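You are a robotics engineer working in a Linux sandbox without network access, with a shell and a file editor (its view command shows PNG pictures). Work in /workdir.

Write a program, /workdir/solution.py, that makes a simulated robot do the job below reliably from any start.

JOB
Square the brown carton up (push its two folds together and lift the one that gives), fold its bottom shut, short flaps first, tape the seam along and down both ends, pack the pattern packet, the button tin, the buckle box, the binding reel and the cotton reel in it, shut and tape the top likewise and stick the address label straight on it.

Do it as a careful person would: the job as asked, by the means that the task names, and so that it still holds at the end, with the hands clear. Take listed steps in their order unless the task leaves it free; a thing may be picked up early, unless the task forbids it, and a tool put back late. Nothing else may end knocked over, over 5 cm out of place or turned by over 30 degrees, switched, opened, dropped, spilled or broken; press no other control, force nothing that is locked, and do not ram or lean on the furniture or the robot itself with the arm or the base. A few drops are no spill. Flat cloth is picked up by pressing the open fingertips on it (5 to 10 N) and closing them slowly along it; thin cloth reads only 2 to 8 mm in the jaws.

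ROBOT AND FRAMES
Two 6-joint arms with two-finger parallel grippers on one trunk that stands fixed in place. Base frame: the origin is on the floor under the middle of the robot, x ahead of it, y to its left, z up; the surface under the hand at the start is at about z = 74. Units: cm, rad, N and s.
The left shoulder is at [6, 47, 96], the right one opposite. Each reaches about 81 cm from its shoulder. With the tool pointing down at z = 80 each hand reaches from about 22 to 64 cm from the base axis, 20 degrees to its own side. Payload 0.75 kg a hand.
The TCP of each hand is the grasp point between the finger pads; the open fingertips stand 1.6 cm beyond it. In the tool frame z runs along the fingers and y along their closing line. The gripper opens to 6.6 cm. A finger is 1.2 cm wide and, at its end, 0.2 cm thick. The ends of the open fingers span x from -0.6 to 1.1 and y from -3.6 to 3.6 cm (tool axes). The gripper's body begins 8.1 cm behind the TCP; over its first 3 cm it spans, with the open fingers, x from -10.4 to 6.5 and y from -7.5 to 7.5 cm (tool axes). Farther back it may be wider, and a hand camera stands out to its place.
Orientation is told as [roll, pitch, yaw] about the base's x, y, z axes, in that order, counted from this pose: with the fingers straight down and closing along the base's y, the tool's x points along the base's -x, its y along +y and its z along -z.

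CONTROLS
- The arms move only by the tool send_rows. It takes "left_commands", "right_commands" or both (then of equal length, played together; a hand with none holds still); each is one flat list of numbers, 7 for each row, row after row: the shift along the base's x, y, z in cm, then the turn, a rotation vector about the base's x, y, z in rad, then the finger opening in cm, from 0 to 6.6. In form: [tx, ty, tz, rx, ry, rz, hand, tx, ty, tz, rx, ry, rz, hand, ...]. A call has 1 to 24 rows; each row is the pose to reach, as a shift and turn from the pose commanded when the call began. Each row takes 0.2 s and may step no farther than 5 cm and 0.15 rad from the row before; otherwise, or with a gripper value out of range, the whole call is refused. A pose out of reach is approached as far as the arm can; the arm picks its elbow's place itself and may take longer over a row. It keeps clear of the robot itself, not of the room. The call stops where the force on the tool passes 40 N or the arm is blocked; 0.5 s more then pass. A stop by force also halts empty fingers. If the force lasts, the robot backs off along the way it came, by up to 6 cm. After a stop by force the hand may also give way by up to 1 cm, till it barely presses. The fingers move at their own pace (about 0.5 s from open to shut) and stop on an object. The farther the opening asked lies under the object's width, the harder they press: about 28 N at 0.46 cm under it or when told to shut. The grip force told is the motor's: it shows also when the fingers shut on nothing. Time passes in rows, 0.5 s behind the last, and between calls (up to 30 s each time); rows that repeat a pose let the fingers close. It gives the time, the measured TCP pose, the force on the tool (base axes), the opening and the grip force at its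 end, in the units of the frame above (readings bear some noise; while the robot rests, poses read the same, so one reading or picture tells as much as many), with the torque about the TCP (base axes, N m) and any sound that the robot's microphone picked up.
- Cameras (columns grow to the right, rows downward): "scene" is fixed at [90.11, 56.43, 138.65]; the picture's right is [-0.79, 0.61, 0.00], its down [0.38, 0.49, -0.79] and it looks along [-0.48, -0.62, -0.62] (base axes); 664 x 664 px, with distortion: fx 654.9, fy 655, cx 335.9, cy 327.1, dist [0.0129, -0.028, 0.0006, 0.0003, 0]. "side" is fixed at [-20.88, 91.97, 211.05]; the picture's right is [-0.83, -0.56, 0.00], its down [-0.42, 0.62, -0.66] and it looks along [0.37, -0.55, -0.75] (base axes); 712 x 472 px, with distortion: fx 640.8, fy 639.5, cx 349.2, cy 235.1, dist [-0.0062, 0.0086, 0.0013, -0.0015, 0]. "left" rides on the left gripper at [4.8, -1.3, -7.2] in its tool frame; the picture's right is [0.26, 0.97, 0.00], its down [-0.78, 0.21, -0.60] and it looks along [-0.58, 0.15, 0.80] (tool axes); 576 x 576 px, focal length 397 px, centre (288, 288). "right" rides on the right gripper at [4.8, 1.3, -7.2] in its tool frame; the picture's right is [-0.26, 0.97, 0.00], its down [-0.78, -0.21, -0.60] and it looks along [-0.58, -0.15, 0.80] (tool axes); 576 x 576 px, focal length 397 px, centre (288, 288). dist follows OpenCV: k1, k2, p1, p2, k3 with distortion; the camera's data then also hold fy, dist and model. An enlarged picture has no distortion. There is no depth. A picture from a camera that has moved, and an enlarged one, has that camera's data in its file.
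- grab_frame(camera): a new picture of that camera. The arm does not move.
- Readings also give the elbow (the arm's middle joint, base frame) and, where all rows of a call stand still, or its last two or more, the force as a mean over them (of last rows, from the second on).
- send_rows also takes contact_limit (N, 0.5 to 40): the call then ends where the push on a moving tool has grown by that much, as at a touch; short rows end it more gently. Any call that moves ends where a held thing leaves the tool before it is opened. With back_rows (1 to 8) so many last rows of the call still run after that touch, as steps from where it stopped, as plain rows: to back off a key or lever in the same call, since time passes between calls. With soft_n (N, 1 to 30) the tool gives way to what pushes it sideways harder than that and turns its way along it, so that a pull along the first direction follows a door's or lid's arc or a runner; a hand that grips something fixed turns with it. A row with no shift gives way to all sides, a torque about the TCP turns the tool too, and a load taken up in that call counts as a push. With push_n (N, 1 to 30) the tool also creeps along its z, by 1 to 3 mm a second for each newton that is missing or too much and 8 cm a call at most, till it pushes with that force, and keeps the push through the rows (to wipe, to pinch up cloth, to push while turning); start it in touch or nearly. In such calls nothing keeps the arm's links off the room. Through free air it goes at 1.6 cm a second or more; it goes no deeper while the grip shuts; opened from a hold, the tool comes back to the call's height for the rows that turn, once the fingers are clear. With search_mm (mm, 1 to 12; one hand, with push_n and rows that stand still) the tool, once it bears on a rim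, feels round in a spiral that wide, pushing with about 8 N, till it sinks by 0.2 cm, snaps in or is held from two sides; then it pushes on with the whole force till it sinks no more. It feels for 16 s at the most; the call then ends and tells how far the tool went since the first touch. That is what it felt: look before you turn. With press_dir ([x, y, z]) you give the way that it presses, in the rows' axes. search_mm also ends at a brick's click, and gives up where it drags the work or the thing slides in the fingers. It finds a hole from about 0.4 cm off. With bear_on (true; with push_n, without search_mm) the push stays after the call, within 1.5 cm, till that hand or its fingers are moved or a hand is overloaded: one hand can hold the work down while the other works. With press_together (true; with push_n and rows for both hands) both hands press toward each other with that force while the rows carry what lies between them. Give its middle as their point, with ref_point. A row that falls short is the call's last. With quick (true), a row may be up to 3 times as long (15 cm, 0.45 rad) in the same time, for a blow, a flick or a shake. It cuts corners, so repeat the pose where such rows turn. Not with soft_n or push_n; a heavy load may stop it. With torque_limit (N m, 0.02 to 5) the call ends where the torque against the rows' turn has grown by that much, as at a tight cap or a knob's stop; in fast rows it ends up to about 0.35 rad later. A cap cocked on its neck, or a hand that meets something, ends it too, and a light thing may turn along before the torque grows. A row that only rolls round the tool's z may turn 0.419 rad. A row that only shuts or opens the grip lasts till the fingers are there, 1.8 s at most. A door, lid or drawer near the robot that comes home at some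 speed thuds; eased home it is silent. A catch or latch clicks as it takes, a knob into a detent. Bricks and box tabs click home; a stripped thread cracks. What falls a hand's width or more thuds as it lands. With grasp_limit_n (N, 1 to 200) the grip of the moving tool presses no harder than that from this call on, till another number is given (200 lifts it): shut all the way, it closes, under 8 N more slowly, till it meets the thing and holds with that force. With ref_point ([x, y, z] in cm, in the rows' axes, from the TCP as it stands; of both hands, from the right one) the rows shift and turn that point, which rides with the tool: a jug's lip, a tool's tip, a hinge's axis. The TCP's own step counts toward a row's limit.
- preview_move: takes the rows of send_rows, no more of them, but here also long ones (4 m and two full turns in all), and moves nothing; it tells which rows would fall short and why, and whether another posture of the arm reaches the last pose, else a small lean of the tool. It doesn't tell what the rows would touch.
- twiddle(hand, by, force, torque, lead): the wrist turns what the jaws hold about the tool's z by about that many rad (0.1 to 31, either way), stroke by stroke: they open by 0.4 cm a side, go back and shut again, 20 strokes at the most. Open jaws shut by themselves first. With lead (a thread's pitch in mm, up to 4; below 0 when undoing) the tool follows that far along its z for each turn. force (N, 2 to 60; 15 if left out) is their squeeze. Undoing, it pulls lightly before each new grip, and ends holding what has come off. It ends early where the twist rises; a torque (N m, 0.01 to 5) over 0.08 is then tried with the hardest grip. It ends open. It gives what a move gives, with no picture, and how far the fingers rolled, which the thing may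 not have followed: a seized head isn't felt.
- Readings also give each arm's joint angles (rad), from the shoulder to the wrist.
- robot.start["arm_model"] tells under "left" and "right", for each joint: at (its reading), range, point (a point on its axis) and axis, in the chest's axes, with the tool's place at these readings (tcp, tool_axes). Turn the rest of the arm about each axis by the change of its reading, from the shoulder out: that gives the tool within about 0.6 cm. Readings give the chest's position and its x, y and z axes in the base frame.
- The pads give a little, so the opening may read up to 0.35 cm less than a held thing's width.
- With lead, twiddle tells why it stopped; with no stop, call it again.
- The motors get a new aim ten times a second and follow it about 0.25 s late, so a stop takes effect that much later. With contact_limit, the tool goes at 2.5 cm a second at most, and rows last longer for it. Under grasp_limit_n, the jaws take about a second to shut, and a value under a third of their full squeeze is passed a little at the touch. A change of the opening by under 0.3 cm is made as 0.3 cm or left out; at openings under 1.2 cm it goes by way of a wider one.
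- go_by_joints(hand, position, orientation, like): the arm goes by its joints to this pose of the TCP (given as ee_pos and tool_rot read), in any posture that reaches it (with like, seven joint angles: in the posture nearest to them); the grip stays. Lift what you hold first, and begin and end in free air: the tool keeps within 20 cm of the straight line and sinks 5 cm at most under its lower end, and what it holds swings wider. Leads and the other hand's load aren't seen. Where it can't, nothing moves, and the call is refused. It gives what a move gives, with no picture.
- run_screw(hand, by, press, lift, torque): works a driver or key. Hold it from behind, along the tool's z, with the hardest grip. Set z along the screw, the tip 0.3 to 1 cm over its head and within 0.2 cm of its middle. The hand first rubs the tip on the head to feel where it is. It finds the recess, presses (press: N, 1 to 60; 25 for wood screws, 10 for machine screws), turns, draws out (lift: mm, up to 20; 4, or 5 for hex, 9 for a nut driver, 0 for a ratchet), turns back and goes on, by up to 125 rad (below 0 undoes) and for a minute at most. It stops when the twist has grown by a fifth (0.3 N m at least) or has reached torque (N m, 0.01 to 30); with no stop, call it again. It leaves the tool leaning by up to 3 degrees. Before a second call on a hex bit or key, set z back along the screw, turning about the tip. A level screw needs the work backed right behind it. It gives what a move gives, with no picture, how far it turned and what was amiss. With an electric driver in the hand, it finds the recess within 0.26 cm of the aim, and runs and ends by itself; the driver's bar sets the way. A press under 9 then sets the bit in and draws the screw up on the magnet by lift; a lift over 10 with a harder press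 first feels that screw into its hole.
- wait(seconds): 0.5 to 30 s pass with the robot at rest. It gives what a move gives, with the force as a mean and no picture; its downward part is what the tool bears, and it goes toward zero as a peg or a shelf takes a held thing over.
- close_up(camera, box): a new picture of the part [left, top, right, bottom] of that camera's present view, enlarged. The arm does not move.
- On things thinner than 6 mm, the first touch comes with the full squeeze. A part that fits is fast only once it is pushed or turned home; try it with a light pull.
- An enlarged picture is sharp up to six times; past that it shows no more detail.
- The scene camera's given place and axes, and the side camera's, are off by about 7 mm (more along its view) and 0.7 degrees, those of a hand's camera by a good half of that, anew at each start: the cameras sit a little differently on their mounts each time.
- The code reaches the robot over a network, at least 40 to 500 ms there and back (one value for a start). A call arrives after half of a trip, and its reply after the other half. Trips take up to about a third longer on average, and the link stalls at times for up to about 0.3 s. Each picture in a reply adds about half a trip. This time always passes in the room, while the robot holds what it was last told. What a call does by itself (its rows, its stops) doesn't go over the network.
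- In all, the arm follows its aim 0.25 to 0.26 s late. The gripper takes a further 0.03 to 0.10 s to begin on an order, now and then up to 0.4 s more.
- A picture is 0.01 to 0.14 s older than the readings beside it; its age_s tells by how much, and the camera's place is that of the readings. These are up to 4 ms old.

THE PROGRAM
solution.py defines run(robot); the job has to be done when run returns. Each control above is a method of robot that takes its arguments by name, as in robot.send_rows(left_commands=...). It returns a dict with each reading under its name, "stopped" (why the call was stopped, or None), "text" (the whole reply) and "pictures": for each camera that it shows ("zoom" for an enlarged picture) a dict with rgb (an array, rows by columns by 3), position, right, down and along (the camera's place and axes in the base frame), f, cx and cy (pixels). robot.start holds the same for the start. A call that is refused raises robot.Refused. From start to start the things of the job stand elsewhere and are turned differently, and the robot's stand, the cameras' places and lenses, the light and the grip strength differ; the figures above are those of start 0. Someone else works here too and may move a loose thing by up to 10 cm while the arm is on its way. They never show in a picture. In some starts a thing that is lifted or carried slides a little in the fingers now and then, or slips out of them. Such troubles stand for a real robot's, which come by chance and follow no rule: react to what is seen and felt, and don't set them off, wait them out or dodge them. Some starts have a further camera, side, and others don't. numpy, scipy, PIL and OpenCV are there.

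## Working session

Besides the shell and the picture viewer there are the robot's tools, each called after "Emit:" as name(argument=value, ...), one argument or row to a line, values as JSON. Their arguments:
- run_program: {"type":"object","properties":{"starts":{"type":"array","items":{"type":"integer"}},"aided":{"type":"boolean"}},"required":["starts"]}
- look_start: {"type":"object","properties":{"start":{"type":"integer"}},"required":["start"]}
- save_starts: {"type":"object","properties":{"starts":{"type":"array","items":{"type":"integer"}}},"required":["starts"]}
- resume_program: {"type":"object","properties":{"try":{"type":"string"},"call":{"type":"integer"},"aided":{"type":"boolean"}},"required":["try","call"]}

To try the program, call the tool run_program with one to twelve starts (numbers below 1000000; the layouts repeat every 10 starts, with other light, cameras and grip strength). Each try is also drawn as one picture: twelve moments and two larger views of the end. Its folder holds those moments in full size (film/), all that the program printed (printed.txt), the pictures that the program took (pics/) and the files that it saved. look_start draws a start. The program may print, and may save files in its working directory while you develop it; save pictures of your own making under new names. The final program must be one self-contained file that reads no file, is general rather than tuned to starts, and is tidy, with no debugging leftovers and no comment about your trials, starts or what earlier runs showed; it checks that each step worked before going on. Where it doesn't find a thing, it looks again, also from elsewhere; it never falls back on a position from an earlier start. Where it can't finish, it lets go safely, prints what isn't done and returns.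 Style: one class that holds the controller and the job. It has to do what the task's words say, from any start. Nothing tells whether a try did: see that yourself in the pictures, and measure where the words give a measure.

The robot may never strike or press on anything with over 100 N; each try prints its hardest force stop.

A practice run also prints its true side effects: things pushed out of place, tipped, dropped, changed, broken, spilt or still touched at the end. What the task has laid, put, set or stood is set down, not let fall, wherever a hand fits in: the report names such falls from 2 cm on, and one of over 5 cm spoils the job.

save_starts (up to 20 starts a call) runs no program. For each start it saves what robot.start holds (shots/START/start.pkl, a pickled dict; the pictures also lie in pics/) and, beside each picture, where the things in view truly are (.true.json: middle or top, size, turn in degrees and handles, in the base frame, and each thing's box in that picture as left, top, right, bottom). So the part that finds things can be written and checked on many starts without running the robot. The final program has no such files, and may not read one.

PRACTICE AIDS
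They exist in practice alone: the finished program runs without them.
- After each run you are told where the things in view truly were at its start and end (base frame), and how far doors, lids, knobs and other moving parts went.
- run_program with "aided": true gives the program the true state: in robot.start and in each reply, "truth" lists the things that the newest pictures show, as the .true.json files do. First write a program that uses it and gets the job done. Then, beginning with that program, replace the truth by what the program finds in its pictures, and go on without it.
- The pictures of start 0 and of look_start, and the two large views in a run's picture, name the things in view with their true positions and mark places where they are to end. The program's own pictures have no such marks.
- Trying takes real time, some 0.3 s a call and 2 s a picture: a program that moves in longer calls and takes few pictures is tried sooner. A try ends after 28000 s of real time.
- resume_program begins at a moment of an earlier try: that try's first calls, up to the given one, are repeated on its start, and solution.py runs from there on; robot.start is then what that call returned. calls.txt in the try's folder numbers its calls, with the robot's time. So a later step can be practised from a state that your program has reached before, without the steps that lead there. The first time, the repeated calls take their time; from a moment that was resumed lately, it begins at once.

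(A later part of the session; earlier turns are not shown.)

```bash
cd /workdir; cat src/50_tape.py src/80_label.py src/85_job.py
```

```text
    # ---------------------------------------------------------------- taping

    @staticmethod
    def gun_grasp(tilt):
        return tool_axes(vec(sind(tilt), 0, -cosd(tilt)), vec(0, -1, 0))

    def holding(self, point, G, at=np.zeros(3), force=np.zeros(3), bear=1.0):
        """The right hand's pose that brings a spot of the gun to a point, with the gun's axes G, and its push there."""
        tilt, forth, up = self.grasp
        handle = HANDLE + vec(forth, 0, up)
        return (point + G @ (handle - at), G @ self.gun_grasp(tilt), None,
                wrench(force, G @ (at - handle)) + wrench(UP * 4 * bear, G @ (vec(3, 0, 0) - handle)))

    def held_gun(self, pose, grasp):
        """The gun's middle and axes with the right hand at a pose."""
        G = pose[1] @ self.gun_grasp(grasp[0]).T
        return pose[0] - G @ (HANDLE + vec(grasp[1], 0, grasp[2])), G

    def roller(self, pose):
        centre, G = self.held_gun(pose, self.grasp)
        return centre + G @ ROLLER

    def over_gun(self, x, y, yaw, rise, bear=1.0):
        """The pose for the gun at its resting place or above it, as little askew as the forearm's range allows."""
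        def pose(askew, rise):
            G = turn(UP, yaw + askew) @ turn(vec(0, -1, 0), np.interp(rise, [2, 12], [0, 18]) + 45 - self.grasp[0])
            return self.holding(vec(x, y, TABLE + 3.8 + rise) + turn(UP, yaw) @ HANDLE, G, HANDLE, bear=bear)

        def cost(askew):
            rolls = vec(*(postures("right", *pose(askew, rise)[:2])[0][3] for rise in (0, 12)), now if abs(now) > 2.5 else np.nan)
            return abs(askew - 0.1) + 99 * (np.abs(rolls[:2] - self.offset["right"][3]).max() > 2.93 or np.nanmax(rolls) - np.nanmin(rolls) > 3)

        now = self.planned["right"][3]
        return pose(min(range(-15, 16), key=cost), rise)

    def swing_gun(self, goal):
        """Carry the gun between its resting place and the carton, by way of a high pose well off the carton."""
        roll = (self.planned["right"][3] + postures("right", *goal[:2])[0][3]) / 2
        for pose in (forward("right", vec(0.1 - 0.2 * roll, -0.25, 1.85, roll, 0.9, 0)), goal[:2]):
            self.swing(False, right=pose)

    def sight_gun(self):
        """Look how the gun sits in the right hand."""
        def shape(*grasp):
            return gun_solids(*self.held_gun(self.pose("right"), grasp))

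        views = [self.view(camera, self.pose("right")[0], 20) for camera in ("right", *self.fixed)]
        grasp, against, length = match(views, gun_masks, shape, [self.grasp], [4, 0.7, 0.5], (1.5, 5))
        if self.reply["right_finger_gap"] < 1.2:
            raise RuntimeError("the tape gun has left the hand")
        if against < 0.3 and length > 5:
            self.grasp = grasp
        self.load["right"] = [(GUN_OUTLINE - HANDLE - vec(self.grasp[1], 0, self.grasp[2])) @ self.gun_grasp(self.grasp[0])]

    def take_gun(self):
        def approach(*place):
            self.swing(right=(*self.over_gun(*place, 10)[:2], OPEN))

        for _ in range(4):
            self.grasp = vec(45, 0, 0)
            place = self.close_in(TAPE_GUN, "right", self.gun, approach, self.fixed)
            self.gun = place[:3]
            self.move(2, right=self.over_gun(*self.gun, 2.5, 0))
            self.settle("right")
            if self.still_there(TAPE_GUN, "right", place, self.fixed):
                self.move(1.5, right=self.over_gun(*self.gun, 0, 0))
                self.grip("right", 0)
            self.note(f"gun gap {self.reply['right_finger_gap']} q {self.joints('right')}")
            if 1.7 < self.reply["right_finger_gap"] < 2.8:
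                break
            self.grip("right", OPEN)
            self.move(2, right=self.over_gun(*self.gun, 10, 0))
        else:
            raise RuntimeError("the tape gun's handle is not caught")
        self.follow(1.5, right=[self.over_gun(*self.gun, rise) for rise in (2, 12)])
        self.grasp[0] += 8
        self.sight_gun()

    def return_gun(self):
        self.swing_gun(self.over_gun(*self.gun, 12))
        self.sight_gun()
        self.follow(2, right=[self.over_gun(*self.gun, rise) for rise in (12, 2)])
        self.settle("right")
        self.follow(0.7, right=[self.over_gun(*self.gun, 0), self.over_gun(*self.gun, -0.3, 0)])
        self.note("gun down", vec(*self.gun[:2], 78), 18)
        self.grip("right", OPEN)
        del self.load["right"]
        self.follow(2, right=[self.over_gun(*self.gun, rise, 0) for rise in (2, 12)])

    def roll_tape(self):
        """Roll the tape up the right end, along the seam and down the left end, while the left hand holds the flaps down.

        False if a bare stretch was not heard to take tape."""
        top, way, bare = self.rim + UP * 0.25, self.along, not self.taped
        across, half, miss, heard = np.cross(way, UP), LONG / 2 + CARD, np.zeros(3), []

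        def on(a, z, facing, lean, force=0.0, clear=0.0):
            """The roller at the carton's outline, `a` along and `z` above the top's middle; the handle leans ahead by `lean`."""
            normal = UP * cosd(facing) + way * sind(facing)
            nose = -UP * cosd(lean) - way * sind(lean)
            G = np.column_stack([nose, np.cross(nose, across), -across])
            return self.holding(top + way * a + UP * z + normal * (ROLLER_RADIUS + clear) + miss, G, ROLLER, -normal * force)

        def roll(*stops):
            """Pass the stops, and make up for what the gun gives in the grip as it swings about the handle."""
            self.follow(1.0, right=[on(*stop) for stop in stops])
            heard.extend(re.findall("rip", self.reply.get("heard") or ""))
            _, _, facing, _, force, *_ = stops[-1]
            normal, roller = UP * cosd(facing) + way * sind(facing), self.roller(self.pose("right"))
            off = roller - self.roller(self.aim["right"])
            lag = off @ normal * (force > 0)
            miss[:] += (normal - UP * 0.8 * (facing > 0)) * np.clip(1.2 * lag, -1.4, 1.4) - across * ((roller - top) @ across) / 2
            self.rolled(top, way, miss, off)
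            if np.linalg.norm(off) > 4 or np.abs(miss).max() > 4 or self.reply["right_finger_gap"] < 1.2:
                raise RuntimeError("the tape gun does not follow the carton")
            return lag

        def align():
            """From the left hand, see how far the roller is beside the seam, bare or taped: the gun has turned so far in the jaws."""
            view, roller = self.view("left"), self.roller(self.pose("right"))
            warmth, line = view.red + view.yellow / 2, top + np.outer(np.linspace(3, 8, 12) + max((roller - top) @ way, -half), way)
            seam, depth = max(stripe(view, -np.log(view.light) / 2, line, across, 0.3), stripe(view, warmth, line, across, 4.8), key=lambda s: s[1])
            strip, height = stripe(view, warmth, roller + np.outer(np.linspace(0, 2, 6), UP), across, 4.8)
            self.kept("left", [view], f"seam {seam:.2f} {depth:.2f} strip {strip:.2f} {height:.2f}")
            if min(height, depth) > 0.2:
                self.grasp[0] += np.degrees((strip - seam) / (ROLLER - HANDLE)[0])

        def lay(facing, force, *spots):
            """Press the roller on at one spot and roll it to the others; again and harder, until tape is heard to pay out."""
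            for harder in (0, 2, 4) if bare else (2,):
                stops, heard[:] = [(a, z, facing, lean, force + harder) for a, z, lean in spots], []
                for _ in range(4):
                    if roll(stops[0]) > -0.45:
                        break
                for stop in stops[1:]:
                    roll(stop)
                if heard or not bare or harder == 4:
                    return bool(heard) or not bare
                roll((*stops[-1][:4], 0, 2), (*stops[0][:4], 0, 2))

        self.swing_gun(on(-half, 2, -90, -10, 0, 3))
        self.sight_gun()
        self.move(right=on(-half, 2, -90, -10, 0, 2))
        self.settle("right")
        self.bear("left", 20)
        align()
        roll((-half, 1, -90, -10, 0, 2), (-half, -5.2, -90, -10, 0, 2), (-half, -5.2, -90, -10, 0, 1))
        whole = lay(-90, 6, (-half, -5.2, -10), (-half, -4, -10))
        roll((-half, -1, -90, -10, 6))
        roll((-half, 1, -90, -10, 2), (-half, 2.5, -90, -8, 0))
        miss -= way * (miss @ way) * 0.7
        align()
        roll((1.2 - half, 0, 0, 0, 0, 1.3), (1.2 - half, 0, 0, 0, 0, 0.5))
        if not lay(0, 9, (1.2 - half, 0, 0), (-7, 0, 8), (-3, 0, 10)):
            raise RuntimeError("the tape does not take on the seam")
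        align()
        level, self.taped = miss[2], True
        self.move(left=self.shifted("left", UP * 4 + way * 3))
        self.settle("left")
        spot, R = self.rim + across * 6 + way * 4, self.leaning(-across, 32)
        self.follow(left=[(*at_tip(spot + UP * 4 + way * 3, R), OPEN), at_tip(spot + UP * 1.05, R)])
        self.bear("left", 20)
        whole &= lay(0, 9, (-2.5, 0, 12), (3, 0, 30), (half - 2.5, 0, 50))
        for beyond in (2.2, 3.4, 4.6):
            if roll((half + beyond, 0, 0, 55, 8)) < -1.45:
                break
        miss += UP * (level - miss[2]) + way * (beyond - 2.2 - miss @ way / 2)
        roll((half, -2.2, 90, 55, 0, 1))
        whole &= lay(90, 5, (half, -2.2, 55), (half, -3.7, 55), (half, -5.5, 55))
        roll((half, -5.5, 90, 50, 0, 3), (half, -4, 90, 40, 0, 7))
        miss[:] = 0
        roll((half, 5, 90, 30, 0, 7), (half - 6, 11, 90, 25, 0, 2))
        return whole

    def shows_tape(self):
        """Whether tape is seen all along the seam and on both ends."""
        def contrast(view, spot, normal):
            pixels = project(view, spot + np.outer([-5, -1, 1, 5], np.cross(self.along, UP))).astype(int)
            if unit(view.origin - spot) @ normal < 0.2 or (pixels < 0).any() or (pixels >= view.light.shape[::-1]).any():
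                return np.nan
            tints = np.array([image[pixels[:, 1], pixels[:, 0]] for image in (view.red, view.yellow, np.log(view.light))])
            return np.abs(tints[:, 1:3, None] - tints[:, None, ::3]).sum(axis=0).min()

        top, views, ends = self.rim + UP * 0.25, [self.view(camera, self.rim) for camera in self.fixed], {}
        for hand in HANDS:
            out = -self.along * MIRROR[hand]
            edge = top + out * (LONG / 2 + CARD)
            ends[hand] = [(edge - UP * z, out) for z in (1.6, 3.7)]
            look = max(self.outlooks(hand, edge, 20, 34), key=lambda q: unit(carried(self.lens[hand], *forward(hand, q)).origin - edge) @ out)
            self.swing(**{hand: forward(hand, look)})
            views.append(self.view(hand))
            self.park(hand)
        seam = [(top + self.along * a, UP) for a in np.arange(-10, 10.1, 1.25)]
        right, left, seam = (np.fmax.reduce([[contrast(view, *spot) for spot in spots] for view in views]) for spots in (ends["right"], ends["left"], seam))
        self.kept("tape", views, f"{[(10 * s).round(1) for s in (right, seam, left)]}")
        return not ((right < 0.06).any() or (left < 0.12).any() or (seam < 0.13).sum() > 1)

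    def tape(self):
        """Tape the seam and both ends, and go over them again if a stretch stays bare."""
        self.taped = False
        for _ in range(3):
            if self.taped:
                R = turn(UP, 12) @ tool_axes(-self.along * sind(40) - UP * cosd(40), np.cross(self.along, UP))
                self.swing(left=(*at_tip(self.rim + self.along * 6.7 + UP * 4, R), 4.6))
                self.move(1.5, left=at_tip(self.rim + self.along * 6.7 + UP * CARD, R))
            self.take_gun()
            try:
                whole = self.roll_tape()
            except RuntimeError:
                self.note(f"TROUBLE in pass {traceback.format_exc()[-200:]}")
                whole = False
                self.adopt("right")
                self.move(2, right=self.shifted("right", UP * 12))
            if self.taped:
                self.move(left=self.shifted("left", UP * 8))
                self.settle("left")
                self.park("left")
            self.return_gun()
            self.park("right")
            self.sight([90] * 4, hands=HANDS if self.taped else ["right"])
            self.note(f"tape heard {whole}")
            if whole and self.shows_tape():
                return
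        raise RuntimeError("the tape does not cover the seam and both ends")

    # ---------------------------------------------------------------- labelling

    @staticmethod
    def by_label(centre, way, rise=0.0, back=0.0, gap=None):
        """The right hand's pose, a little askew, with the near end of a label between its fingers; `way` runs along the label."""
        R = tool_axes(way * cosd(25) - UP * sind(25), UP) @ turn(vec(0, 1, 0), 15)
        return (*at_tip(centre - way * (3.9 + back) + UP * (0.4 + rise), R), gap)

    def take_label(self):
        """Pinch the end of the label that stands out from the feeder, and peel the label off."""
        def approach(x, y, yaw):
            pose = self.by_label(vec(x, y, FEEDER), heading(yaw), 8, 4, 4.5)
            if self.planned["right"][4] > 0:
                self.park("right")
                self.rewind("right", *pose[:2], 1)
            self.move(right=pose)

        place = self.find(ADDRESS_LABEL, "right", vec(*self.gun[:2], FEEDER), 25)
        for deeper in (0, 0.5, 0.9):
            place = self.close_in(ADDRESS_LABEL, "right", place, approach, self.fixed)
            centre, way = vec(*place[:2], place[3]), heading(place[2])
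            self.move(2, right=self.by_label(centre, way, 0, 4))
            self.settle("right")
            self.move(1, right=self.by_label(centre, way, 0, -deeper))
            self.grip("right", 0)
            self.note("shut", centre, 9, ["right"])
            self.follow(0.8, right=[self.by_label(centre, way, rise, -deeper) for rise in (1.1, 3.6)])
            self.move(2, right=self.by_label(centre, way, 12))
            view, far_half = self.view("right"), centre + way * np.linspace(1, 4.5, 8)[:, None, None] + np.outer(range(-2, 3), np.cross(UP, way))
            self.kept("lifted", [view], f"white {np.nan_to_num(sampled(view, ADDRESS_LABEL.masks(view)[0], far_half)).mean():.2f}")
            if np.nan_to_num(sampled(view, ADDRESS_LABEL.masks(view)[0], far_half)).mean() < 0.7:
                return
        raise RuntimeError("the label does not come off the feeder")

    def label(self):
        """Lay the label on the top beside the seam, let go of it and press it on."""
        def site(*hands):
            self.sight([90] * 4, hands=hands)
            side = np.cross(UP, self.along)
            return self.rim + UP * 0.25 + side * 3.2, -self.along, side

        self.take_label()
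        centre, way, side = site("left")
        self.follow(3, right=[self.by_label(centre + side * 6 + way * 8, way, 12), self.by_label(centre, way, 9)])
        self.settle("right")
        self.follow(1.0, right=[self.by_label(centre, way, rise) for rise in (3.6, 1.6, 0.7)])
        self.note("laid", centre, 12, ["right"])
        self.follow(1.0, right=[self.by_label(centre, way, rise, back, 1.5) for rise, back in ((1.3, 0), (1.6, 1.5), (1.9, 4.5))])
        self.move(2, right=self.by_label(centre, way, 10, 6.5))
        self.move(right=self.shifted("right", vec(5, -22, 4)))
        self.park("right")
        centre, way, side = site(*HANDS)
        R = self.leaning(-heading(100), 30)
        self.swing(left=(*at_tip(centre + UP * 4, R), 0))
        for spot in (centre + way * a + side * b for b in (-2, 2) for a in (4.2, 1.4, -1.4, -4.2)):
            above = at_tip(spot + UP * 1.5, R)
            self.follow(1.0, left=[above, *[(*at_tip(spot + UP * 0.1, R), 0, -UP * 8)] * 2, above])
        self.note("dabbed", centre, 14, ["left"])
        self.swing(left=(*forward("left", self.outlooks("left", centre)[0]), OPEN))
        views = [self.view("left")]
        self.park("left")
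        views += [self.view(camera, centre, 14) for camera in self.fixed]
        x, against, length = match(views, stuck_masks, label_shape, [[*centre[:2], azimuth(way), centre[2]]], [2, 2, 10, 0.3], (1.2, 4))
        if against > 0.25 or length < 6 or abs(x[2] - azimuth(way)) > 6:
            raise RuntimeError("the label is not seen lying straight on the top")

    # ---------------------------------------------------------------- the job

    def steps(self):
        return [("find the carton", self.calibrate), ("square the carton up", self.square), ("fold the bottom shut", self.fold_bottom),
                ("tape the bottom", self.tape), ("turn the carton over", self.turn_over), ("pack the goods", self.pack),
                ("shut the top", self.shut_top), ("tape the top", self.tape), ("stick the label on", self.label)]

    def let_go(self):
        """Put the tape gun back if it is in the hand, open both hands and take them clear."""
        if "right" in self.load:
            with suppress(Exception):
                self.return_gun()
        for hand in HANDS:
            with suppress(Exception):
                self.adopt(hand)
                self.grip(hand, OPEN)
                self.move(2, **{hand: self.shifted(hand, UP * 4 - self.aim[hand][1][:, 2] * 6)})
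                self.park(hand)

    def work(self):
        steps = self.steps()
        for done, (_, step) in enumerate(steps):
            try:
                step()
            except Exception as why:
                self.let_go()
                print(f"Stopped: {why}. Not done: {'; '.join(name for name, _ in steps[done:])}.")
                return
        print("The carton is packed, taped and labelled.")
```

```bash
cd /workdir; cat src/90_dev.py; cat lg.sh; cat ed.py; cat fin.py
```

```text
# ======== development aids
import pickle, glob, copy, os, time, traceback
DRY=False; SHOTS=True
np.set_printoptions(precision=1,suppress=True,linewidth=250)
_log=open('log.txt','w'); DEV=SimpleNamespace(s=None,n=0,truth={},fits=0,t0=time.time(),pics={},last={})
def log(*a):
    _log.write(' '.join(f'{x:.2f}' if isinstance(x,float) else str(x) for x in a)+'\n'); _log.flush()
class Spy:
    def __init__(s,robot): s.robot=robot; s.start=robot.start; s.Refused=robot.Refused; DEV.truth={t['name']:t for t in robot.start.get('truth',[])}
    def __getattr__(s,name):
        def call(**k):
            DEV.n+=1; r=getattr(s.robot,name)(**k)
            if name not in('grab_frame','close_up'): DEV.truth={}
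            DEV.truth.update({t['name']:t for t in r.get('truth',[])})
            for t in r.get('truth',[]):
                if 'centre' in t and DEV.s and (t['name']=='brown carton' or not t['name'].startswith('brown')):
                    c=vec(*t['centre']); was,n=DEV.last.get(t['name'],(c,0)); DEV.last[t['name']]=(c,DEV.n)
                    near=min(np.linalg.norm(vec(*r.get(h+'_ee_pos',DEV.s.reply[h+'_ee_pos']))-c) for h in HANDS)
                    if np.linalg.norm(c-was)>1 and DEV.n-n<=1 and near>(19 if 'carton' in t['name'] else 11 if 'gun' in t['name'] else 5.5) or np.linalg.norm(c-was)>0.7 and any(w in t['name'] for w in('board','feeder','card','leaf')): log(f"  MOVED #{DEV.n}",t['name'],was,c,f'near{near:.0f}')
            odd=[k[:60]+':'+str(v)[:50] for k,v in r.items() if ('reach' in k or 'heard' in k or 'clear' in k or 'short' in k) and v and 'chest' not in k and 'rip' not in str(v)]
            if r.get('stopped') or odd: log(f'  !! #{DEV.n}',where(),(r['stopped'] or '')[:90],*odd)
            return r
        return call
def where():
    import sys; f=sys._getframe(2)
    while f.f_code.co_name in('call','send','drive','follow','move','swing','settle','grip','both','land','bear','rewind','park'): f=f.f_back
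    return f'{f.f_code.co_name}:{f.f_lineno}'
def _short(n): return n.replace('brown carton','').replace(' flap','').replace('bottom','B').replace('top','T').replace(' ','')
def angles():
    T={_short(n):t for n,t in DEV.truth.items() if n.startswith('brown')}; out=''
    for n in ('rightwall','leftwall','backwall'):
        if n in T: out+=f"th={T[n]['now'] if n!='backwall' else 180-T[n]['now']:.0f}"; break
    for e in 'BT':
        L=[f"{n[0]}{T[n+e]['now']:.0f}" for n in ('front','back','left','right') if n+e in T and abs(T[n+e]['now'])>=1.5]
        if L: out+=' '+e+'['+' '.join(L)+']'
    b=box_truth()
    if b: out+=f' C{b[0]} y{azimuth(b[1])%180:.0f}'+(f' TILT{np.degrees(np.arccos(abs(b[2][2]))):.0f}' if 0.05<abs(b[2][2])<0.9986 else '')
    return out
def shot(s,P,half=24,cam='scene'):
    lens=s.lens[cam]; r=min(half*lens.f/np.linalg.norm(P-lens.origin),min(lens.size)/2-1); m=np.clip(project(lens,P),r,vec(*lens.size)-r)
    s.robot.close_up(camera=cam,box=[int(b) for b in (*(m-r),*(m+r))])
def note(s,tag,P=None,half=24,hands=HANDS):
    if DRY: return
    if P is None: return log(f'#{DEV.n}',tag)
    if SHOTS: shot(s,vec(P[0],P[1],max(P[2],82)),half)
    o=f"#{DEV.n} {tag}"
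    for h in hands: o+=f" {h[0]}e{s.pose(h)[0]-s.aim[h][0]}F{np.round(s.reply[h+'_wrist_force']).astype(int)}"
    log(o,angles())
Packer.note=note
def rolled(s,top,way,miss,off):
    if DRY: miss[:]=0; off[:]=0; return
    if SHOTS>1: shot(s,top,22)
    r=s.roller(s.pose('right'))-top; log(f"#{DEV.n} roller",vec(r@way,r@np.cross(way,UP),r[2]),'miss',vec(miss@way,miss@np.cross(way,UP),miss[2]),'F',np.round(s.reply['right_wrist_force']).astype(int),str(s.reply.get('heard',''))[:60],true_roller(s))
def true_roller(s):
    if 'red tape gun' not in DEV.truth or not box_truth():
        if 'truth' not in s.reply: return ''
        shot(s,s.rim+UP*6,30)
    g,b=DEV.truth.get('red tape gun'),box_truth()
    if not g or not b: return ''
    c=vec(*g['centre']); G=s.held_gun(s.pose('right'),s.grasp)[1]; d=unit(vec(*g['handles'][0])-c); e=G@unit(vec(-9.33,-1.73,0))
    T=rotation(np.cross(e,d))@G; w=b[1]*np.sign(b[1]@s.along); r=c+T@ROLLER-b[0]-UP*(HIGH/2+0.25)
    return f"TRUE{vec(r@w,r@np.cross(w,UP),r[2])} swing{np.degrees(np.cross(e,d))@G} lean{np.degrees(np.arctan2(-T[:,0]@w,-T[2,0])):.0f} cant{np.degrees(T[2,2]):.0f},{np.degrees(T[:,2]@w):.0f}"
Packer.rolled=rolled
def box_truth():
    """centre, a (toward the carton's left wall), t (toward its top), theta"""
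    for n in ('left','right','back'):
        w=DEV.truth.get('brown carton %s wall'%n)
        if not w: continue
        c=vec(*w['centre']); k=unit(vec(*w['axis'])); d=unit(vec(*w['pivot'])-c); th=w['now']
        if n=='left': t=-k; d=turn(t,-1.3)@d; a=turn(t,th-180)@d; return c-a*11.18,a,t,th
        if n=='right': t=-k; d=turn(t,-1.3)@-d; a=turn(t,th-180)@d; return c+a*11.18,a,t,th
        t=-k; th=180-th; a=turn(t,-0.9)@-d; return c-turn(t,180-th)@a*7.68,a,t,th
_seen=Packer.seen
def seen(s,camera,picture):
    v=_seen(s,camera,picture); v.camera=camera; v.rgb=picture['rgb']; v.call=DEV.n
    if 'dist' in picture:
        K=[np.array([[v.f,0,v.centre[0]],[0,fy,v.centre[1]],[0,0,1]]) for fy in (picture['fy'],v.f)]; v.rgb=cv2.undistort(v.rgb,K[0],vec(*picture['dist']),None,K[1])
    return v
Packer.seen=seen
def overlay(views,solids,masks=None):
    ims=[]
    for v in views:
        im=v.rgb.copy()
        for so in solids: cv2.polylines(im,[cv2.convexHull((np.clip(project(v,so),-1e4,1e4)*8-4).round().astype(np.int32))],True,(255,0,255),1,cv2.LINE_AA,3)
        ims.append(cv2.resize(im,None,fx=480/len(im),fy=480/len(im),interpolation=cv2.INTER_AREA))
    cv2.imwrite(f'fit_{DEV.n:04d}.jpg',np.hstack(ims)[...,::-1])
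def keep(tag,views,**more):
    with open('views.pkl','ab') as f: pickle.dump(dict(n=DEV.n,tag=tag,truth=DEV.truth,views=[{k:(cv2.imencode('.jpg',x,[1,96])[1] if k=='rgb' else x) for k,x in vars(v).items() if k not in('light','red','yellow','samples')}|{'hidden':np.packbits(np.isnan(v.light))} for v in views],white=dict(DEV.s.white),**more),f)
def kept(s,tag,views,text=''):
    if not DRY: keep(tag,views,rim=s.rim,along=s.along,pose={h:s.pose(h) for h in HANDS}); log(f'#{DEV.n}',tag,text)
Packer.kept=kept
_match=match
def match(views,masks,shape,guesses,spread,margin):
    x,against,length=_match(views,masks,shape,guesses,spread,margin); err=''
    overlay(views,shape(*x)); keep(shape.__name__,views,x=x,guesses=guesses,spread=spread,margin=margin,rim=DEV.s.rim)
    b=box_truth()
    if masks is card_masks and b:
        c,a,t,th=b; c0=np.mean(shape(*x)[::3],axis=(0,1)); th=180-th if t[2]<-0.7 else th
        err=f'err{vec(*(c0-c),(x[2]-azimuth(a)+90)%180-90,(x[3] if len(x)>3 else 2)-th)} '+angles()
    if masks is not card_masks:
        c=np.mean(shape(*x)[0],axis=0); t=min((t for t in DEV.truth.values() if 'centre' in t and not t['name'].startswith('brown') and ('gun' in t['name'])==(masks is gun_masks)),key=lambda t:np.linalg.norm(c-t['centre']),default=None)
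        if t and masks is gun_masks:
            c,G=(vec(*x[:2],x[3]),turn(UP,x[2])) if len(x)==4 else DEV.s.held_gun(DEV.s.pose('right'),x); err=f"gun err{(c-t['centre'])@G} tilt {np.degrees(np.arccos(np.clip(G[2,2],-1,1))):.0f}/{t['tilt']} yaw {t['yaw']}"
        elif t: err=f"{t['name']} err{c-t['centre']} yaw {t['yaw']}"
    log(f'#{DEV.n} fit',x,f'v{len(views)} {against:.2f} L{length:.0f}',err); return x,against,length
def save(s,name):
    pickle.dump({k:v for k,v in s.__dict__.items() if k not in('robot','reply')},open(f'state_{DEV.n:04d}.pkl','wb')); log(f'== #{DEV.n} {name} t{s.reply["time"]:.0f} real{time.time()-DEV.t0:.0f}')
def fresh(robot):
    DEV.s=Packer(Spy(robot)); return DEV.s
def resumed(robot,run,call):
    s=DEV.s=Packer.__new__(Packer); s.__dict__.update(pickle.load(open(f'/workdir/runs/{run}/state_{call:04d}.pkl','rb'))); s.robot=Spy(robot); s.reply=robot.start; DEV.n=call
    if DRY: robot.take(s); s.reply=robot.r
    return s
def play(s,first=0,last=None):
    for name,step in s.steps()[first:last]:
        if not DRY: save(s,name)
        try: step()
        except Exception as why: log('TROUBLE',name,repr(why)[:200],[f'{f.name}:{f.lineno}' for f in traceback.extract_tb(why.__traceback__)][1:]); return False
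    if not DRY: save(s,'end')
    return True
def onto(view, pixels, height):
    """Where the rays through pixels meet a level plane."""
    rays = np.insert((np.asarray(pixels, float) - view.centre) / view.f, 2, 1, axis=-1) @ view.axes.T
    return view.origin + rays * (height - view.origin[2]) / rays[..., 2:]


#!/bin/bash
# logs of the newest run; optional start number
n=$(ls runs | tail -1 | cut -d_ -f1); for d in runs/${n}_start${1:-*}; do echo "# $d"; sed 's/array//g; s/  */ /g; s/\[ /[/g; s/ \]/]/g; s/\. / /g; s/\.\]/]/g; s/-0 /0 /g' $d/log.txt; done
import glob
def sub(a,b,f=None):
    fs=[g for g in ([f] if f else sorted(glob.glob('/workdir/src/*.py'))) if a in open(g).read()]
    assert len(fs)==1 and open(fs[0]).read().count(a)==1,(fs,[open(g).read().count(a) for g in fs],a)
    s=open(fs[0]).read(); open(fs[0],'w').write(s.replace(a,b))
def redo(name,text,f=None):
    """replace a whole method or function"""
    import re
    for g in ([f] if f else sorted(glob.glob('/workdir/src/[0-8]*.py'))):
        s=open(g).read(); m=re.search(r'^(    @staticmethod\n)?( *)def %s\(.*\n((\2 .*)?\n)*'%name,s,re.M) if name else None
        if m and len(m.group(2))<=4:
            old=m.group(0); tail=old[len(old.rstrip('\n')):]
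            open(g,'w').write(s[:m.start()]+(text.strip('\n')+tail if text.strip() else '')+s[m.end():]); return
    raise KeyError(name)
# builds final.py from src (dev lines stripped) and lints it
import glob,re,ast,collections
text=''.join(open(f).read() for f in sorted(glob.glob('/workdir/src/[0-8]*.py')))
text=''.join(l for l in text.splitlines(True) if not re.match(r'\s*self\.(note|rolled|kept)\(',l))
text+='\n\ndef run(robot):\n    Packer(robot).work()\n'
open('/workdir/final.py','w').write(text); tree=ast.parse(text)
used=collections.Counter(n.id for n in ast.walk(tree) if isinstance(n,ast.Name) and isinstance(n.ctx,ast.Load))
used.update(n.attr for n in ast.walk(tree) if isinstance(n,ast.Attribute) and isinstance(n.ctx,ast.Load))
for n in ast.walk(tree):
    if isinstance(n,ast.FunctionDef):
        if not used[n.name] and n.name not in('run','__init__'): print('unused def',n.name)
        loads={m.id for m in ast.walk(n) if isinstance(m,ast.Name) and isinstance(m.ctx,ast.Load)}
        for m in ast.walk(n):
            name=m.id if isinstance(m,ast.Name) and isinstance(m.ctx,ast.Store) else m.arg if isinstance(m,ast.arg) else None
            if name and name not in loads and name not in('_','self'): print('unused',name,'in',n.name,m.lineno)
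    if isinstance(n,(ast.Import,ast.ImportFrom)):
        for a in n.names:
            if not used[a.asname or a.name]: print('unused import',a.name)
    if isinstance(n,ast.Attribute) and isinstance(n.ctx,ast.Store) and not used[n.attr]: print('unused attr',n.attr)
for n in tree.body:
    if isinstance(n,ast.Assign):
        for m in ast.walk(n):
            if isinstance(m,ast.Name) and isinstance(m.ctx,ast.Store) and not used[m.id]: print('unused const',m.id)
print(len(text.splitlines()),'lines;',sum(len(l)>120 for l in text.splitlines()),'over 120')
```

```bash
cd /workdir; ./lg.sh 140 | grep -v roller | cut -c1-200 | sed -n '/tape the bottom/,$p' | head -120
```

```text
== #152 tape the bottom t314 real802
#156 fit [46.2 -40.2 7.2 77.7] v3 0.04 L83 gun err[-0.9 -0.1 -0.1] tilt 0/0 yaw 6.0
#161 fit [46.2 -40.2 7.3 77.7] v3 0.04 L62 gun err[-0.9 -0.1 -0.1] tilt 0/0 yaw 6.0
#163 gun gap 2.18 q [0.2 0.4 2.6 -3 0.6 -0]
#167 fit [51.5 0 0.2] v3 0.16 L23 gun err[-1 -0.5 -0.5] tilt 11/10 yaw 3.0
#172 fit [49.9 -1 -0.3] v3 0.13 L22 gun err[-0.1 -0.2 1.1] tilt 87/91 yaw 145.0
#176 left seam -0.00 0.89 strip 0.95 0.65
#190 left seam -0.20 0.92 strip 1.00 0.71
#195 left seam -0.10 1.84 strip -0.45 0.90
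 !! #210 roll:1290 heard:snap
 MOVED #211 brown carton [35.5 -13.5 86.6] [35.8 -12.5 86.6] near19
#218 fit [56.1 -1.8 -0.3] v3 0.13 L37 gun err[-0.9 -0.2 0] tilt 6/4 yaw 0.0
#222 gun down le[-0.4 -0.3 0.2]F[4 -1 2] re[0.1 0.1 -0.1]F[-8 0 16] th=87 B[f90 b90 r90] C[39.5 -5.8 86.6] y153
#228 fit [39 -6.1 152 92.3 90 90 90 90] v2 0.03 L76 
#228 tape heard False
#235 fit [46.3 -40.4 3.8 77.7] v3 0.05 L81 gun err[-0.9 -0.2 -0.1] tilt 0/0 yaw 2.0
#240 fit [46.2 -40.4 3.9 77.8] v3 0.05 L66 gun err[-1 -0.2 -0] tilt 0/0 yaw 2.0
#242 gun gap 2.16 q [0.2 0.4 2.6 -3 0.6 -0]
#246 fit [53.6 0.4 0.4] v3 0.18 L25 gun err[-1.2 -0.6 -0.8] tilt 9/11 yaw 3.0
#251 fit [51.7 -0.8 -0.5] v3 0.14 L24 gun err[0.5 -0.4 0.9] tilt 87/88 yaw 164.0
#255 left seam -0.30 0.49 strip 0.20 0.64
#262 left seam -0.50 0.52 strip -0.25 0.83
#267 left seam -0.70 0.68 strip -0.50 0.81
 !! #283 roll:1290 heard:snap
 MOVED #284 brown carton [36.2 -13.9 86.6] [36.4 -12.6 86.6] near20
#291 fit [51.8 -0.3 -0.6] v3 0.18 L23 gun err[-0.9 -0.1 0.3] tilt 10/10 yaw -2.0
#295 gun down le[-0.1 -0.3 -0.1]F[3 0 1] re[0.5 -0.2 0.4]F[-7 0 17] th=87 B[f90 b90 r90] C[40.1 -5.8 86.6] y154
#301 fit [39.4 -6.3 153.4 92.3 90 90.3 90 90] v2 0.02 L75 
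#301 tape heard True
#309 tape [([2.2, 2.1]), ([9 , 9.6, 9.6, 10 , 9.4, 9.1, 9.4, 9 , 9.1, 8.5, 8 , 8.4, 9.3, 8.8, 8.6, 9 , 8.7], dtype=float32), ([9.4, 8.3])]
== #309 turn the carton over t624 real1560
#314 before le[0 -0.1 0.1]F[-4 5 4] re[0 -0.2 -0.2]F[-1 0 4] th=87 B[l90 r90] C[40.1 -5.9 86.6] y154
#316 hug le[0.1 -0.3 0.2]F[-13 19 6] re[-0.1 0.1 -0.3]F[13 -9 -3] th=87 B[l90 r90] C[38.1 -6.5 86.6] y158
#318 up le[0.1 -0.5 0.2]F[-8 10 -6] re[-0.1 0 -0.7]F[6 -10 -6] th=87 B[l90 r90] C[38.9 -4.2 96.1] y157
#322 low le[0.2 0 0]F[-3 6 4] re[-0.5 0.3 -0.4]F[-4 -14 4] th=87 B[l90 r90] C[39.2 0 80.2] y85 TILT5
#325 down le[0.1 0 -0.1]F[0 1 -5] re[0 -0.1 -0.4]F[-1 -1 -4] th=87 B[r90] C[39.9 -0.3 79.2] y87
#329 fit [39.2 -0.8 85.4 87.6 -0.5 1.6 1.9 1.8] v2 0.00 L65 
== #329 pack the goods t671 real1681
#335 spread le[0.1 0 -0]F[6 -6 1] re[0 0.1 -0.5]F[10 5 0] th=87 B[r90] T[f-19 b-20] C[39.7 -0.4 79.2] y88
#338 fit [39.2 -0.7 87.5 87 -18.6 2.1 -19.2 1.2] v2 0.00 L46 
#340 search pattern packet [51.5 4 90] 0.11
#342 search pattern packet [46 16.5 0] 0.90
#345 fit [46.1 16.6 -0.7 75] v1 0.00 L36 pattern packet err[0 -0.5 0.1] yaw -180.0
#346 fingers free [3.8 4.2]
 !! #350 put_in:1514 stopped in row 1 (left hand): the force on the tool passed its limit at 46 N (the readings
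#351 fit [46.2 16.5 -0.8 74.8] v1 0.00 L18 pattern packet err[0.1 -0.6 -0.1] yaw -180.0
 !! #352 put_in:1515 stopped in row 8 (left hand): the force on the tool passed its limit at 41 N (the readings
#353 pattern packet gap 6.5 0.1 le[0 0 0]F[0 1 3] th=87 B[f90 b90 l90] T[f-18 l2] C[40.3 -1 79.3] y87
#354 put gap 6.5 le[0 0 0]F[0 1 3] th=87 B[f90 b90 l90] T[f-18 l2] C[40.3 -1 79.3] y87
#360 fit [39.9 -1.4 86.1 87.2 -18.3 2.3 -19.2 1.5] v2 0.00 L52 
#362 search pattern packet [28 9.5 90] 0.17
#364 search pattern packet [46 16.5 0] 0.93
#367 fit [46.1 16.6 -0.6 74.9] v1 0.00 L35 pattern packet err[0 -0.5 0] yaw -180.0
#368 fingers free [3.8 4.9]
 !! #371 put_in:1514 stopped in row 1 (left hand): the force on the tool passed its limit at 54 N (the readings
#372 fit [46.1 16.5 -0.7 74.9] v1 0.00 L22 pattern packet err[0 -0.6 0] yaw -180.0
 !! #373 put_in:1515 stopped in row 7 (left hand): the force on the tool passed its limit at 42 N (the readings
#374 pattern packet gap 6.61 0.0 le[0 0 0]F[4 -2 3] th=87 B[f90 b90 l90] T[f-18 l8] C[40.6 -2 79.1] y86
#375 put gap 6.61 le[0 0 0]F[4 -2 3] th=87 B[f90 b90 l90] T[f-18 l8] C[40.6 -2 79.1] y86
#382 fit [40 -2.6 84.3 87.2 -18.4 1.9 -19 1.7] v2 0.00 L58 
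#384 search pattern packet [30 13 60] -0.02
#386 search pattern packet [46 16.5 0] 0.94
#389 fit [46.1 16.5 -0.5 75] v1 0.00 L35 pattern packet err[0 -0.6 0.1] yaw -180.0
#390 fingers free [3.8 4.3]
#393 fit [46.1 16.6 -0.7 74.9] v1 0.00 L25 pattern packet err[0 -0.5 -0] yaw -180.0
#396 pattern packet gap 5.46 26.7 le[-0.2 -0.1 -0]F[-2 2 5] th=87 B[f90 b90 l90] T[f-18] C[40.5 -2.1 79.1] y85
#401 put gap 5.46 le[-0.1 0.1 0]F[-1 3 5] th=87 B[f90 b90 l90 r90] T[f-18] C[40.4 -2.1 79.1] y86
#406 fit [39.7 -2.5 84.3 87.2 -18.2 1.9 -19 1.7] v2 0.01 L59 
#408 search button tin [51 25 0] 1.00
#410 fit [51.2 25.4 0 75.1] v1 0.00 L13 button tin err[-0.1 -0.6 1.4] yaw 176.0
#411 fingers free [3.8 2]
#414 fit [51.3 25.4 0 75.1] v1 0.00 L13 button tin err[0 -0.6 1.4] yaw 176.0
#417 button tin gap 5.24 26.7 le[0 0.1 -0]F[-2 1 3] th=87 B[f90 b90 l90] T[f-18] C[40.3 -2 79.1] y85
#423 put gap 5.24 le[-0.2 -0.2 0.1]F[2 -2 3] th=87 B[f90 b90 l90 r90] T[b-20] C[40.4 -2.1 79.2] y85
#428 fit [39.7 -2.5 84.2 87.1 -18.7 1.9 -19.1 1.7] v2 0.01 L62 
#430 search buckle box [42 25.5 170] 0.85
#432 fit [42.3 26.2 167.1 75] v1 0.04 L22 buckle box err[0 -0.4 0.1] yaw 168.0
#433 fingers free [7.9 3.3]
#437 fit [42.5 26.1 167.4 74.9] v1 0.00 L25 buckle box err[0.2 -0.5 0] yaw 168.0
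#440 buckle box gap 3.89 27.5 le[0.1 0.3 -0.1]F[2 -2 5] th=87 B[f90 b90 l90] T[f-18] C[40.3 -2 79.1] y85
#445 put gap 3.89 le[-0.1 0 0.1]F[3 -4 5] th=87 B[f90 b90 l90 r90] T[b-20] C[40.3 -2 79.2] y85
#450 fit [39.7 -2.5 84.3 87.2 -18.6 2.1 -19.2 1.5] v2 0.01 L66 
#452 search binding reel [51.5 34 0] 1.00
#454 fit [51.9 34 0 75.3] v1 0.00 L12 binding reel err[0 -0.6 1.5] yaw 176.0
#455 fingers free [5.1 2.3]
#458 fit [52 33.9 0 75.3] v1 0.00 L12 binding reel err[0.1 -0.7 1.5] yaw 176.0
#461 binding reel gap 5.04 27.1 le[0 0 -0.1]F[0 0 4] th=87 B[f90 l90] C[40.3 -2 79.2] y85
#467 put gap 5.04 le[0 0 0]F[2 -3 4] th=87 B[f90 b90 l90 r90] T[f-18 b-20] C[40.4 -2.1 79.2] y85
#472 fit [39.7 -2.5 84.2 87.2 -18.3 2 -18.9 1.6] v2 0.01 L66 
#474 search cotton reel [42.5 34.5 0] 0.92
#476 fit [42.9 34.3 0 75] v1 0.01 L17 cotton reel err[0 -0.9 0.1] yaw 176.0
#477 fingers free [1.8 2.6]
#481 fit [43.3 34.6 0 75.1] v1 0.01 L14 cotton reel err[0.4 -0.6 0.2] yaw 176.0
#484 cotton reel gap 3.44 27.0 le[0.1 0.2 -0.1]F[1 1 5] th=87 B[f90 l90] C[40.3 -2 79.2] y85
#490 put gap 3.44 le[-0.1 0 -0]F[0 -2 1] th=87 B[f90 b90 r90] T[f-18 b-20] C[40.4 -2.1 79.2] y85
== #493 shut the top t963 real2297
#495 fit [39.7 -2.5 84.3 87.2 -18.7 2 -19 1.6] v2 0.02 L68 
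#498 90 le[0.3 0 0.3]F[1 -3 6] re[-0.1 -0.1 -0.5]F[0 0 6] th=87 B[l90 r90] T[f-18 l88 r99] C[40.3 -2 79.2] y85
#500 over le[0.5 0.1 0.3]F[1 -5 10] re[0.3 0.5 0.5]F[1 5 13] th=87 B[f90 l90 r90] T[l128 r124] C[40.3 -2 79.2] y85
#502 let le[0.4 0.1 -0.1]F[8 -7 -1] re[-0.2 0.1 -0.4]F[6 5 -1] th=87 B[r90] T[f-19 b-20 l70 r68] C[40.2 -2 79.2] y85
#505 fit [39.7 -2.6 84.3 87.1 -18.6 66 -18.8 66] v2 0.02 L58 
#508 anchor gap 0.25
 MOVED #509 brown carton [47.9 -2.4 79.2] [43.4 1.8 79.2] near19
 MOVED #509 pattern packet [40.3 0.3 75.7] [37.5 -3.6 75.7] near16
 MOVED #509 button tin [39.7 -3.9 77.9] [40.8 -6.2 77.9] near14
 MOVED #509 buckle box [40.2 2.6 77.8] [35.4 -2.5 77.8] near15
 MOVED #509 binding reel [39.8 -3.2 80.2] [40.3 -5.7 80.2] near12
 MOVED #509 cotton reel [39.3 -9.1 77.2] [45.2 -8.9 77.2] near15
#513 fit [39.1 -5.1 145.7 87.5 -15.7 66 -20 66] v2 0.00 L57 err[-0.4 -0.2 0 -1.1 0.1] th=87 B[b90 r90] T[f-18 b-19 l70 r68] C[39.4 -4.9 79.2] y147
#518 49 le[0.4 0.9 -0.5]F[-3 10 6] re[-0.1 -0.1 -0.3]F[2 1 9] th=87 B[r90] T[f46 b-20 l93 r106] C[39.5 -4.7 79.4] y146
#521 fit [39.1 -5.3 145.7 85.6 45.8 84.7 -21.5 85] v2 0.03 L32 err[-0.4 -0.5 -0.5 -0.7 -1.8] th=87 B[f90 l90] T[f46 b-20 l92 r84] C[39.5 -4.8 79.7] y146
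 MOVED #523 pattern packet [37.2 -3.6 76] [35.9 -4.8 76] near14
 MOVED #523 button tin [40.5 -6.4 78.2] [39.1 -7.7 78.2] near14
 MOVED #523 buckle box [35.1 -2.6 78.1] [33.8 -3.8 78.1] near12
 MOVED #523 binding reel [39.9 -6 80.5] [38.4 -7.3 80.5] near11
 MOVED #523 cotton reel [44.8 -9.3 77.5] [43.2 -10.7 77.5] near16
#524 near 0.0 le[-0.9 -0.8 -0.1]F[1 7 4] re[0.2 0.2 -0.3]F[-7 -6 0] th=87 B[f90 l90] T[f46 b-20 l92 r84] C[37.7 -6.4 79.5] y143
#526 near 0.0 le[-0.9 -0.9 -0.1]F[1 0 3] re[0.1 0 -0.9]F[-8 -6 0] th=87 B[l90] T[f46 b-20 l92 r84] C[37.6 -6.5 79.5] y143
#528 near 0.0 le[-0.6 -0.5 -0.4]F[0 -1 0] re[-0.2 -0.4 -1.9]F[0 0 6] th=87 B[f90 b90] T[f48 b-20 l92 r86] C[37.8 -6.1 79.4] y143
 MOVED #529 pattern packet [35.9 -4.7 75.9] [34.7 -2.7 75.7] near10
```

```bash
cd /workdir; cat dry.py; cat fake.py | head -80
```

```text
# python3 dry.py [starts] [v]erbose [r]ender [q]uiet about hands
import pickle,glob,solution as m,fake,sys,numpy as np
from vis import flat_from_truth
from solution import vec,heading,azimuth,UP,turn,block,disc
m.DRY=True; P=m.Packer; O=dict(P.__dict__); R='r' in sys.argv; CARD=(150,122,90)
def install(S,f):
    c,al,T=flat_from_truth(S%10); w=c+al*7.5; L=T['address label']
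    gun=vec(*(vec(*L['centre'])+m.turn(UP,L['yaw']+91)@vec(-2.7,13,0))[:2],L['yaw']+100); P.T=T
    f.things={'carton':[(p,CARD) for p in m.lying(w[0],w[1],azimuth(al))],'gun':list(zip(m.resting_gun(*gun),[(160,108,55),(165,65,60)]))}
    f.things['board']=[(block(vec(*T['button tin']['centre'][:2],74.45),np.eye(3),(34,34,0.9)),(78,82,87))] if 0 else []
    def locate(s,shape,g,*a,**k):
        f.things['carton']=[(p,CARD) for p in shape(*g[0])]; return O['locate'](s,shape,g,*a,**k) if R else vec(*g[0])
    P.locate=locate
    if not R:
        def calibrate(s): s.park(*m.HANDS); s.rim=vec(w[0],w[1],74); s.along=al; s.free=pickle.load(open(sorted(glob.glob(f'runs/067_start12{S%10}/state_*'))[1],'rb'))['free']
        P.calibrate=calibrate
    try: import drymore; drymore.install(m,f,T,gun,O,R)
    except ImportError: pass
for S in [int(a) for a in sys.argv[1:] if a.isdigit()] or range(10):
    print('start',S); f=fake.Fake(S,m,'v' in sys.argv); install(S,f); f.near=1.5 if 'q' in sys.argv else 4.5
    m.run(f)
    print('  calls',f.n,'time',round(f.t),*[l for l in open('log.txt') if 'TROUBLE' in l][-1:])
# kinematic stand-in for the robot: reports reach, joint margins and wrist singularity for each call
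import numpy as np, pickle, json, glob, sys
from scipy.spatial.transform import Rotation
from scipy.spatial import cKDTree
def _box(x,y,z): return np.array(np.meshgrid(*[np.linspace(a,b,max(2,int((b-a)/0.9))) for a,b in (x,y,z)])).reshape(3,-1).T
HP=np.vstack([_box((-1,1),(-3.6,3.6),(-3,1.6)),_box((-2,2),(-4.5,4.5),(-8,-3)),_box((-2.8,2.8),(-7.5,7.5),(-12,-8.1)),_box((2,6.5),(-2.3,2.3),(-9,-6.5)),_box((-10.4,-3),(-2.2,2.2),(-14,-10)),_box((-3.5,3.5),(-3.5,3.5),(-23,-12))])
HT=cKDTree(HP)
def apart(a,b): return HT.query((b[0]+HP[::3]@b[1].T-a[0])@a[1])[0].min() if np.linalg.norm(a[0]-b[0])<35 else 20
class Fake:
    class Refused(Exception): pass
    def __init__(s,S,mod,verbose=False,start=None):
        s.m=mod; s.v=verbose; s.start=start or pickle.load(open(f'/workdir/shots/{S}/start.pkl','rb')); s.r=dict(s.start); s.n=0; s.t=0
        T={}
        for f in glob.glob(f'/workdir/shots/{S}/pics/*.true.json'):
            for t in json.load(open(f))['things']: T[t['name']]=t
        s.start['truth']=s.r['truth']=list(T.values())
        s.q={h:np.delete(np.array(s.r[h+'_joint angles']),2) for h in mod.HANDS}; s.c={h:mod.forward(h,s.q[h]) for h in s.q}; s.trace=[]
    def send_rows(s,**k):
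        m=s.m; s.n+=1; bad=''; n=0; tr={}
        for h in m.HANDS:
            if h+'_commands' not in k: continue
            rows=np.array(k[h+'_commands']).reshape(-1,7); n=len(rows); p0,R0=s.c[h]; W=[];Q=[];J=[]; pp,RR=p0,R0; tr[h]=[]
            for r in rows:
                p,R=p0+r[:3],m.rotation(r[3:6])@R0
                assert np.linalg.norm(p-pp)<5 and np.linalg.norm(m.rotvec(R@RR.T))<0.15; pp,RR=p,R
                q=m.nearest_posture(h,p,R,s.q[h]); J.append(np.abs(q-s.q[h]).max()); s.q[h]=q; W.append(m.stretch(h,p,R)); Q.append(q); tr[h].append((p,R,r[6]))
            s.c[h]=(p,R); Q=np.array(Q); rm=min(m.room(q) for q in Q); sg=np.abs(Q[:,4]).min()
            if s.v or max(W)>59.7 or rm<0.05 or sg<0.3 or max(J)>0.45: bad+=f' {h[0]}: w{max(W):.1f} room{rm:.2f} q4 {sg:.2f} jump{max(J):.2f} q={np.round(q,2).tolist()}'
            s.r[h+'_ee_pos']=list(p); s.r[h+'_tool_rot']=list(Rotation.from_matrix(R@np.diag([-1.,1,-1])).as_euler('xyz')); s.r[h+'_joint angles']=list(np.insert(q,2,0)); s.r[h+'_finger_gap']=r[6] or s.held.get(h,0)
        d=min(apart(*[tr[h][i] if h in tr else s.c[h] for h in m.HANDS]) for i in range(n))
        if d<s.near: bad+=f' HANDS {d:.1f} apart'
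        s.trace.append(tr); s.t+=n*0.2+0.8; s.r['time']=s.t; s.r['stopped']=None; s.r['text']=''; s.r['heard']='rip'
        if bad:
            f=sys._getframe()
            while f.f_code.co_name in('send_rows','send','drive','follow','move','swing','settle','grip','both','call','park'): f=f.f_back
            print(f'  call {s.n} {f.f_code.co_name}:{f.f_lineno}',bad)
        return dict(s.r)
    def go_by_joints(s,hand,position,orientation,like):
        m=s.m; R=Rotation.from_euler('xyz',orientation).as_matrix()@np.diag([-1.,1,-1]); p=np.array(position); q=s.q[hand]=m.nearest_posture(hand,p,R,np.delete(like,2)); s.c[hand]=(p,R)
        s.r[hand+'_joint angles']=list(np.insert(q,2,0)); s.r[hand+'_ee_pos']=list(p); s.r[hand+'_tool_rot']=list(orientation); s.n+=1; s.t+=3; return dict(s.r)
    def grab_frame_(s): pass
    def close_up(s,**k): return dict(s.r)
    def grab_frame(s,**k): return dict(s.r,pictures=s.start['pictures'])
    def wait(s,**k): return dict(s.r)
def take(s,p): s.c=dict(p.sent); s.q=dict(p.planned); s.r.update({h+'_joint angles':list(np.insert(p.planned[h]-p.offset[h],2,0)) for h in s.q})
Fake.take=take
# crude renderer: s.things = {name: [(solid, colour)]}
import cv2
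def render(s,cam,box=None):
    m=s.m; pic={k:v for k,v in s.start['pictures'][cam].items() if k not in('dist','fy','model')}; H,W=pic['rgb'].shape[:2]; L=m.DEV.s.lens[cam]
    v=m.SimpleNamespace(origin=L.origin,axes=L.axes,f=L.f,centre=L.centre); extra=[]
    if cam in m.HANDS:
        p,R=m.forward(cam,s.q[cam]); v.origin,v.axes=p+R@v.origin,R@v.axes; extra=[(p+f@R.T,(30,30,30)) for f in m.fingers(s.r[cam+'_finger_gap'],7)]
    if box is not None:
        k=min(W/(box[2]-box[0]),H/(box[3]-box[1])); v.f=v.f*k; v.centre=(v.centre-(np.array(box[:2])+box[2:])/2)*k+(W/2,H/2)
    im=np.full((H,W,3),200,np.uint8); cast=np.exp([m.DEV.s.white[cam][0],0,-m.DEV.s.white[cam][1]])
    for solid,col in sorted(sum(s.things.values(),[]),key=lambda x:x[0][:,2].max())+extra:
        if ((solid-v.origin)@v.axes[:,2]).min()>1: cv2.fillConvexPoly(im,cv2.convexHull((np.clip(m.project(v,solid),-1e4,1e4)*8-4).round().astype(np.int32)),col,8,3)
    pic.update(rgb=np.clip(im*cast,0,255).astype(np.uint8),f=v.f,cx=v.centre[0],cy=v.centre[1],position=v.origin,right=v.axes[:,0],down=v.axes[:,1],along=v.axes[:,2]); return pic
Fake.grab_frame=lambda s,camera: dict(pictures={camera:render(s,camera)},text='')
Fake.close_up=lambda s,camera,box: dict(pictures={'zoom':render(s,camera,box)},text='')
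```

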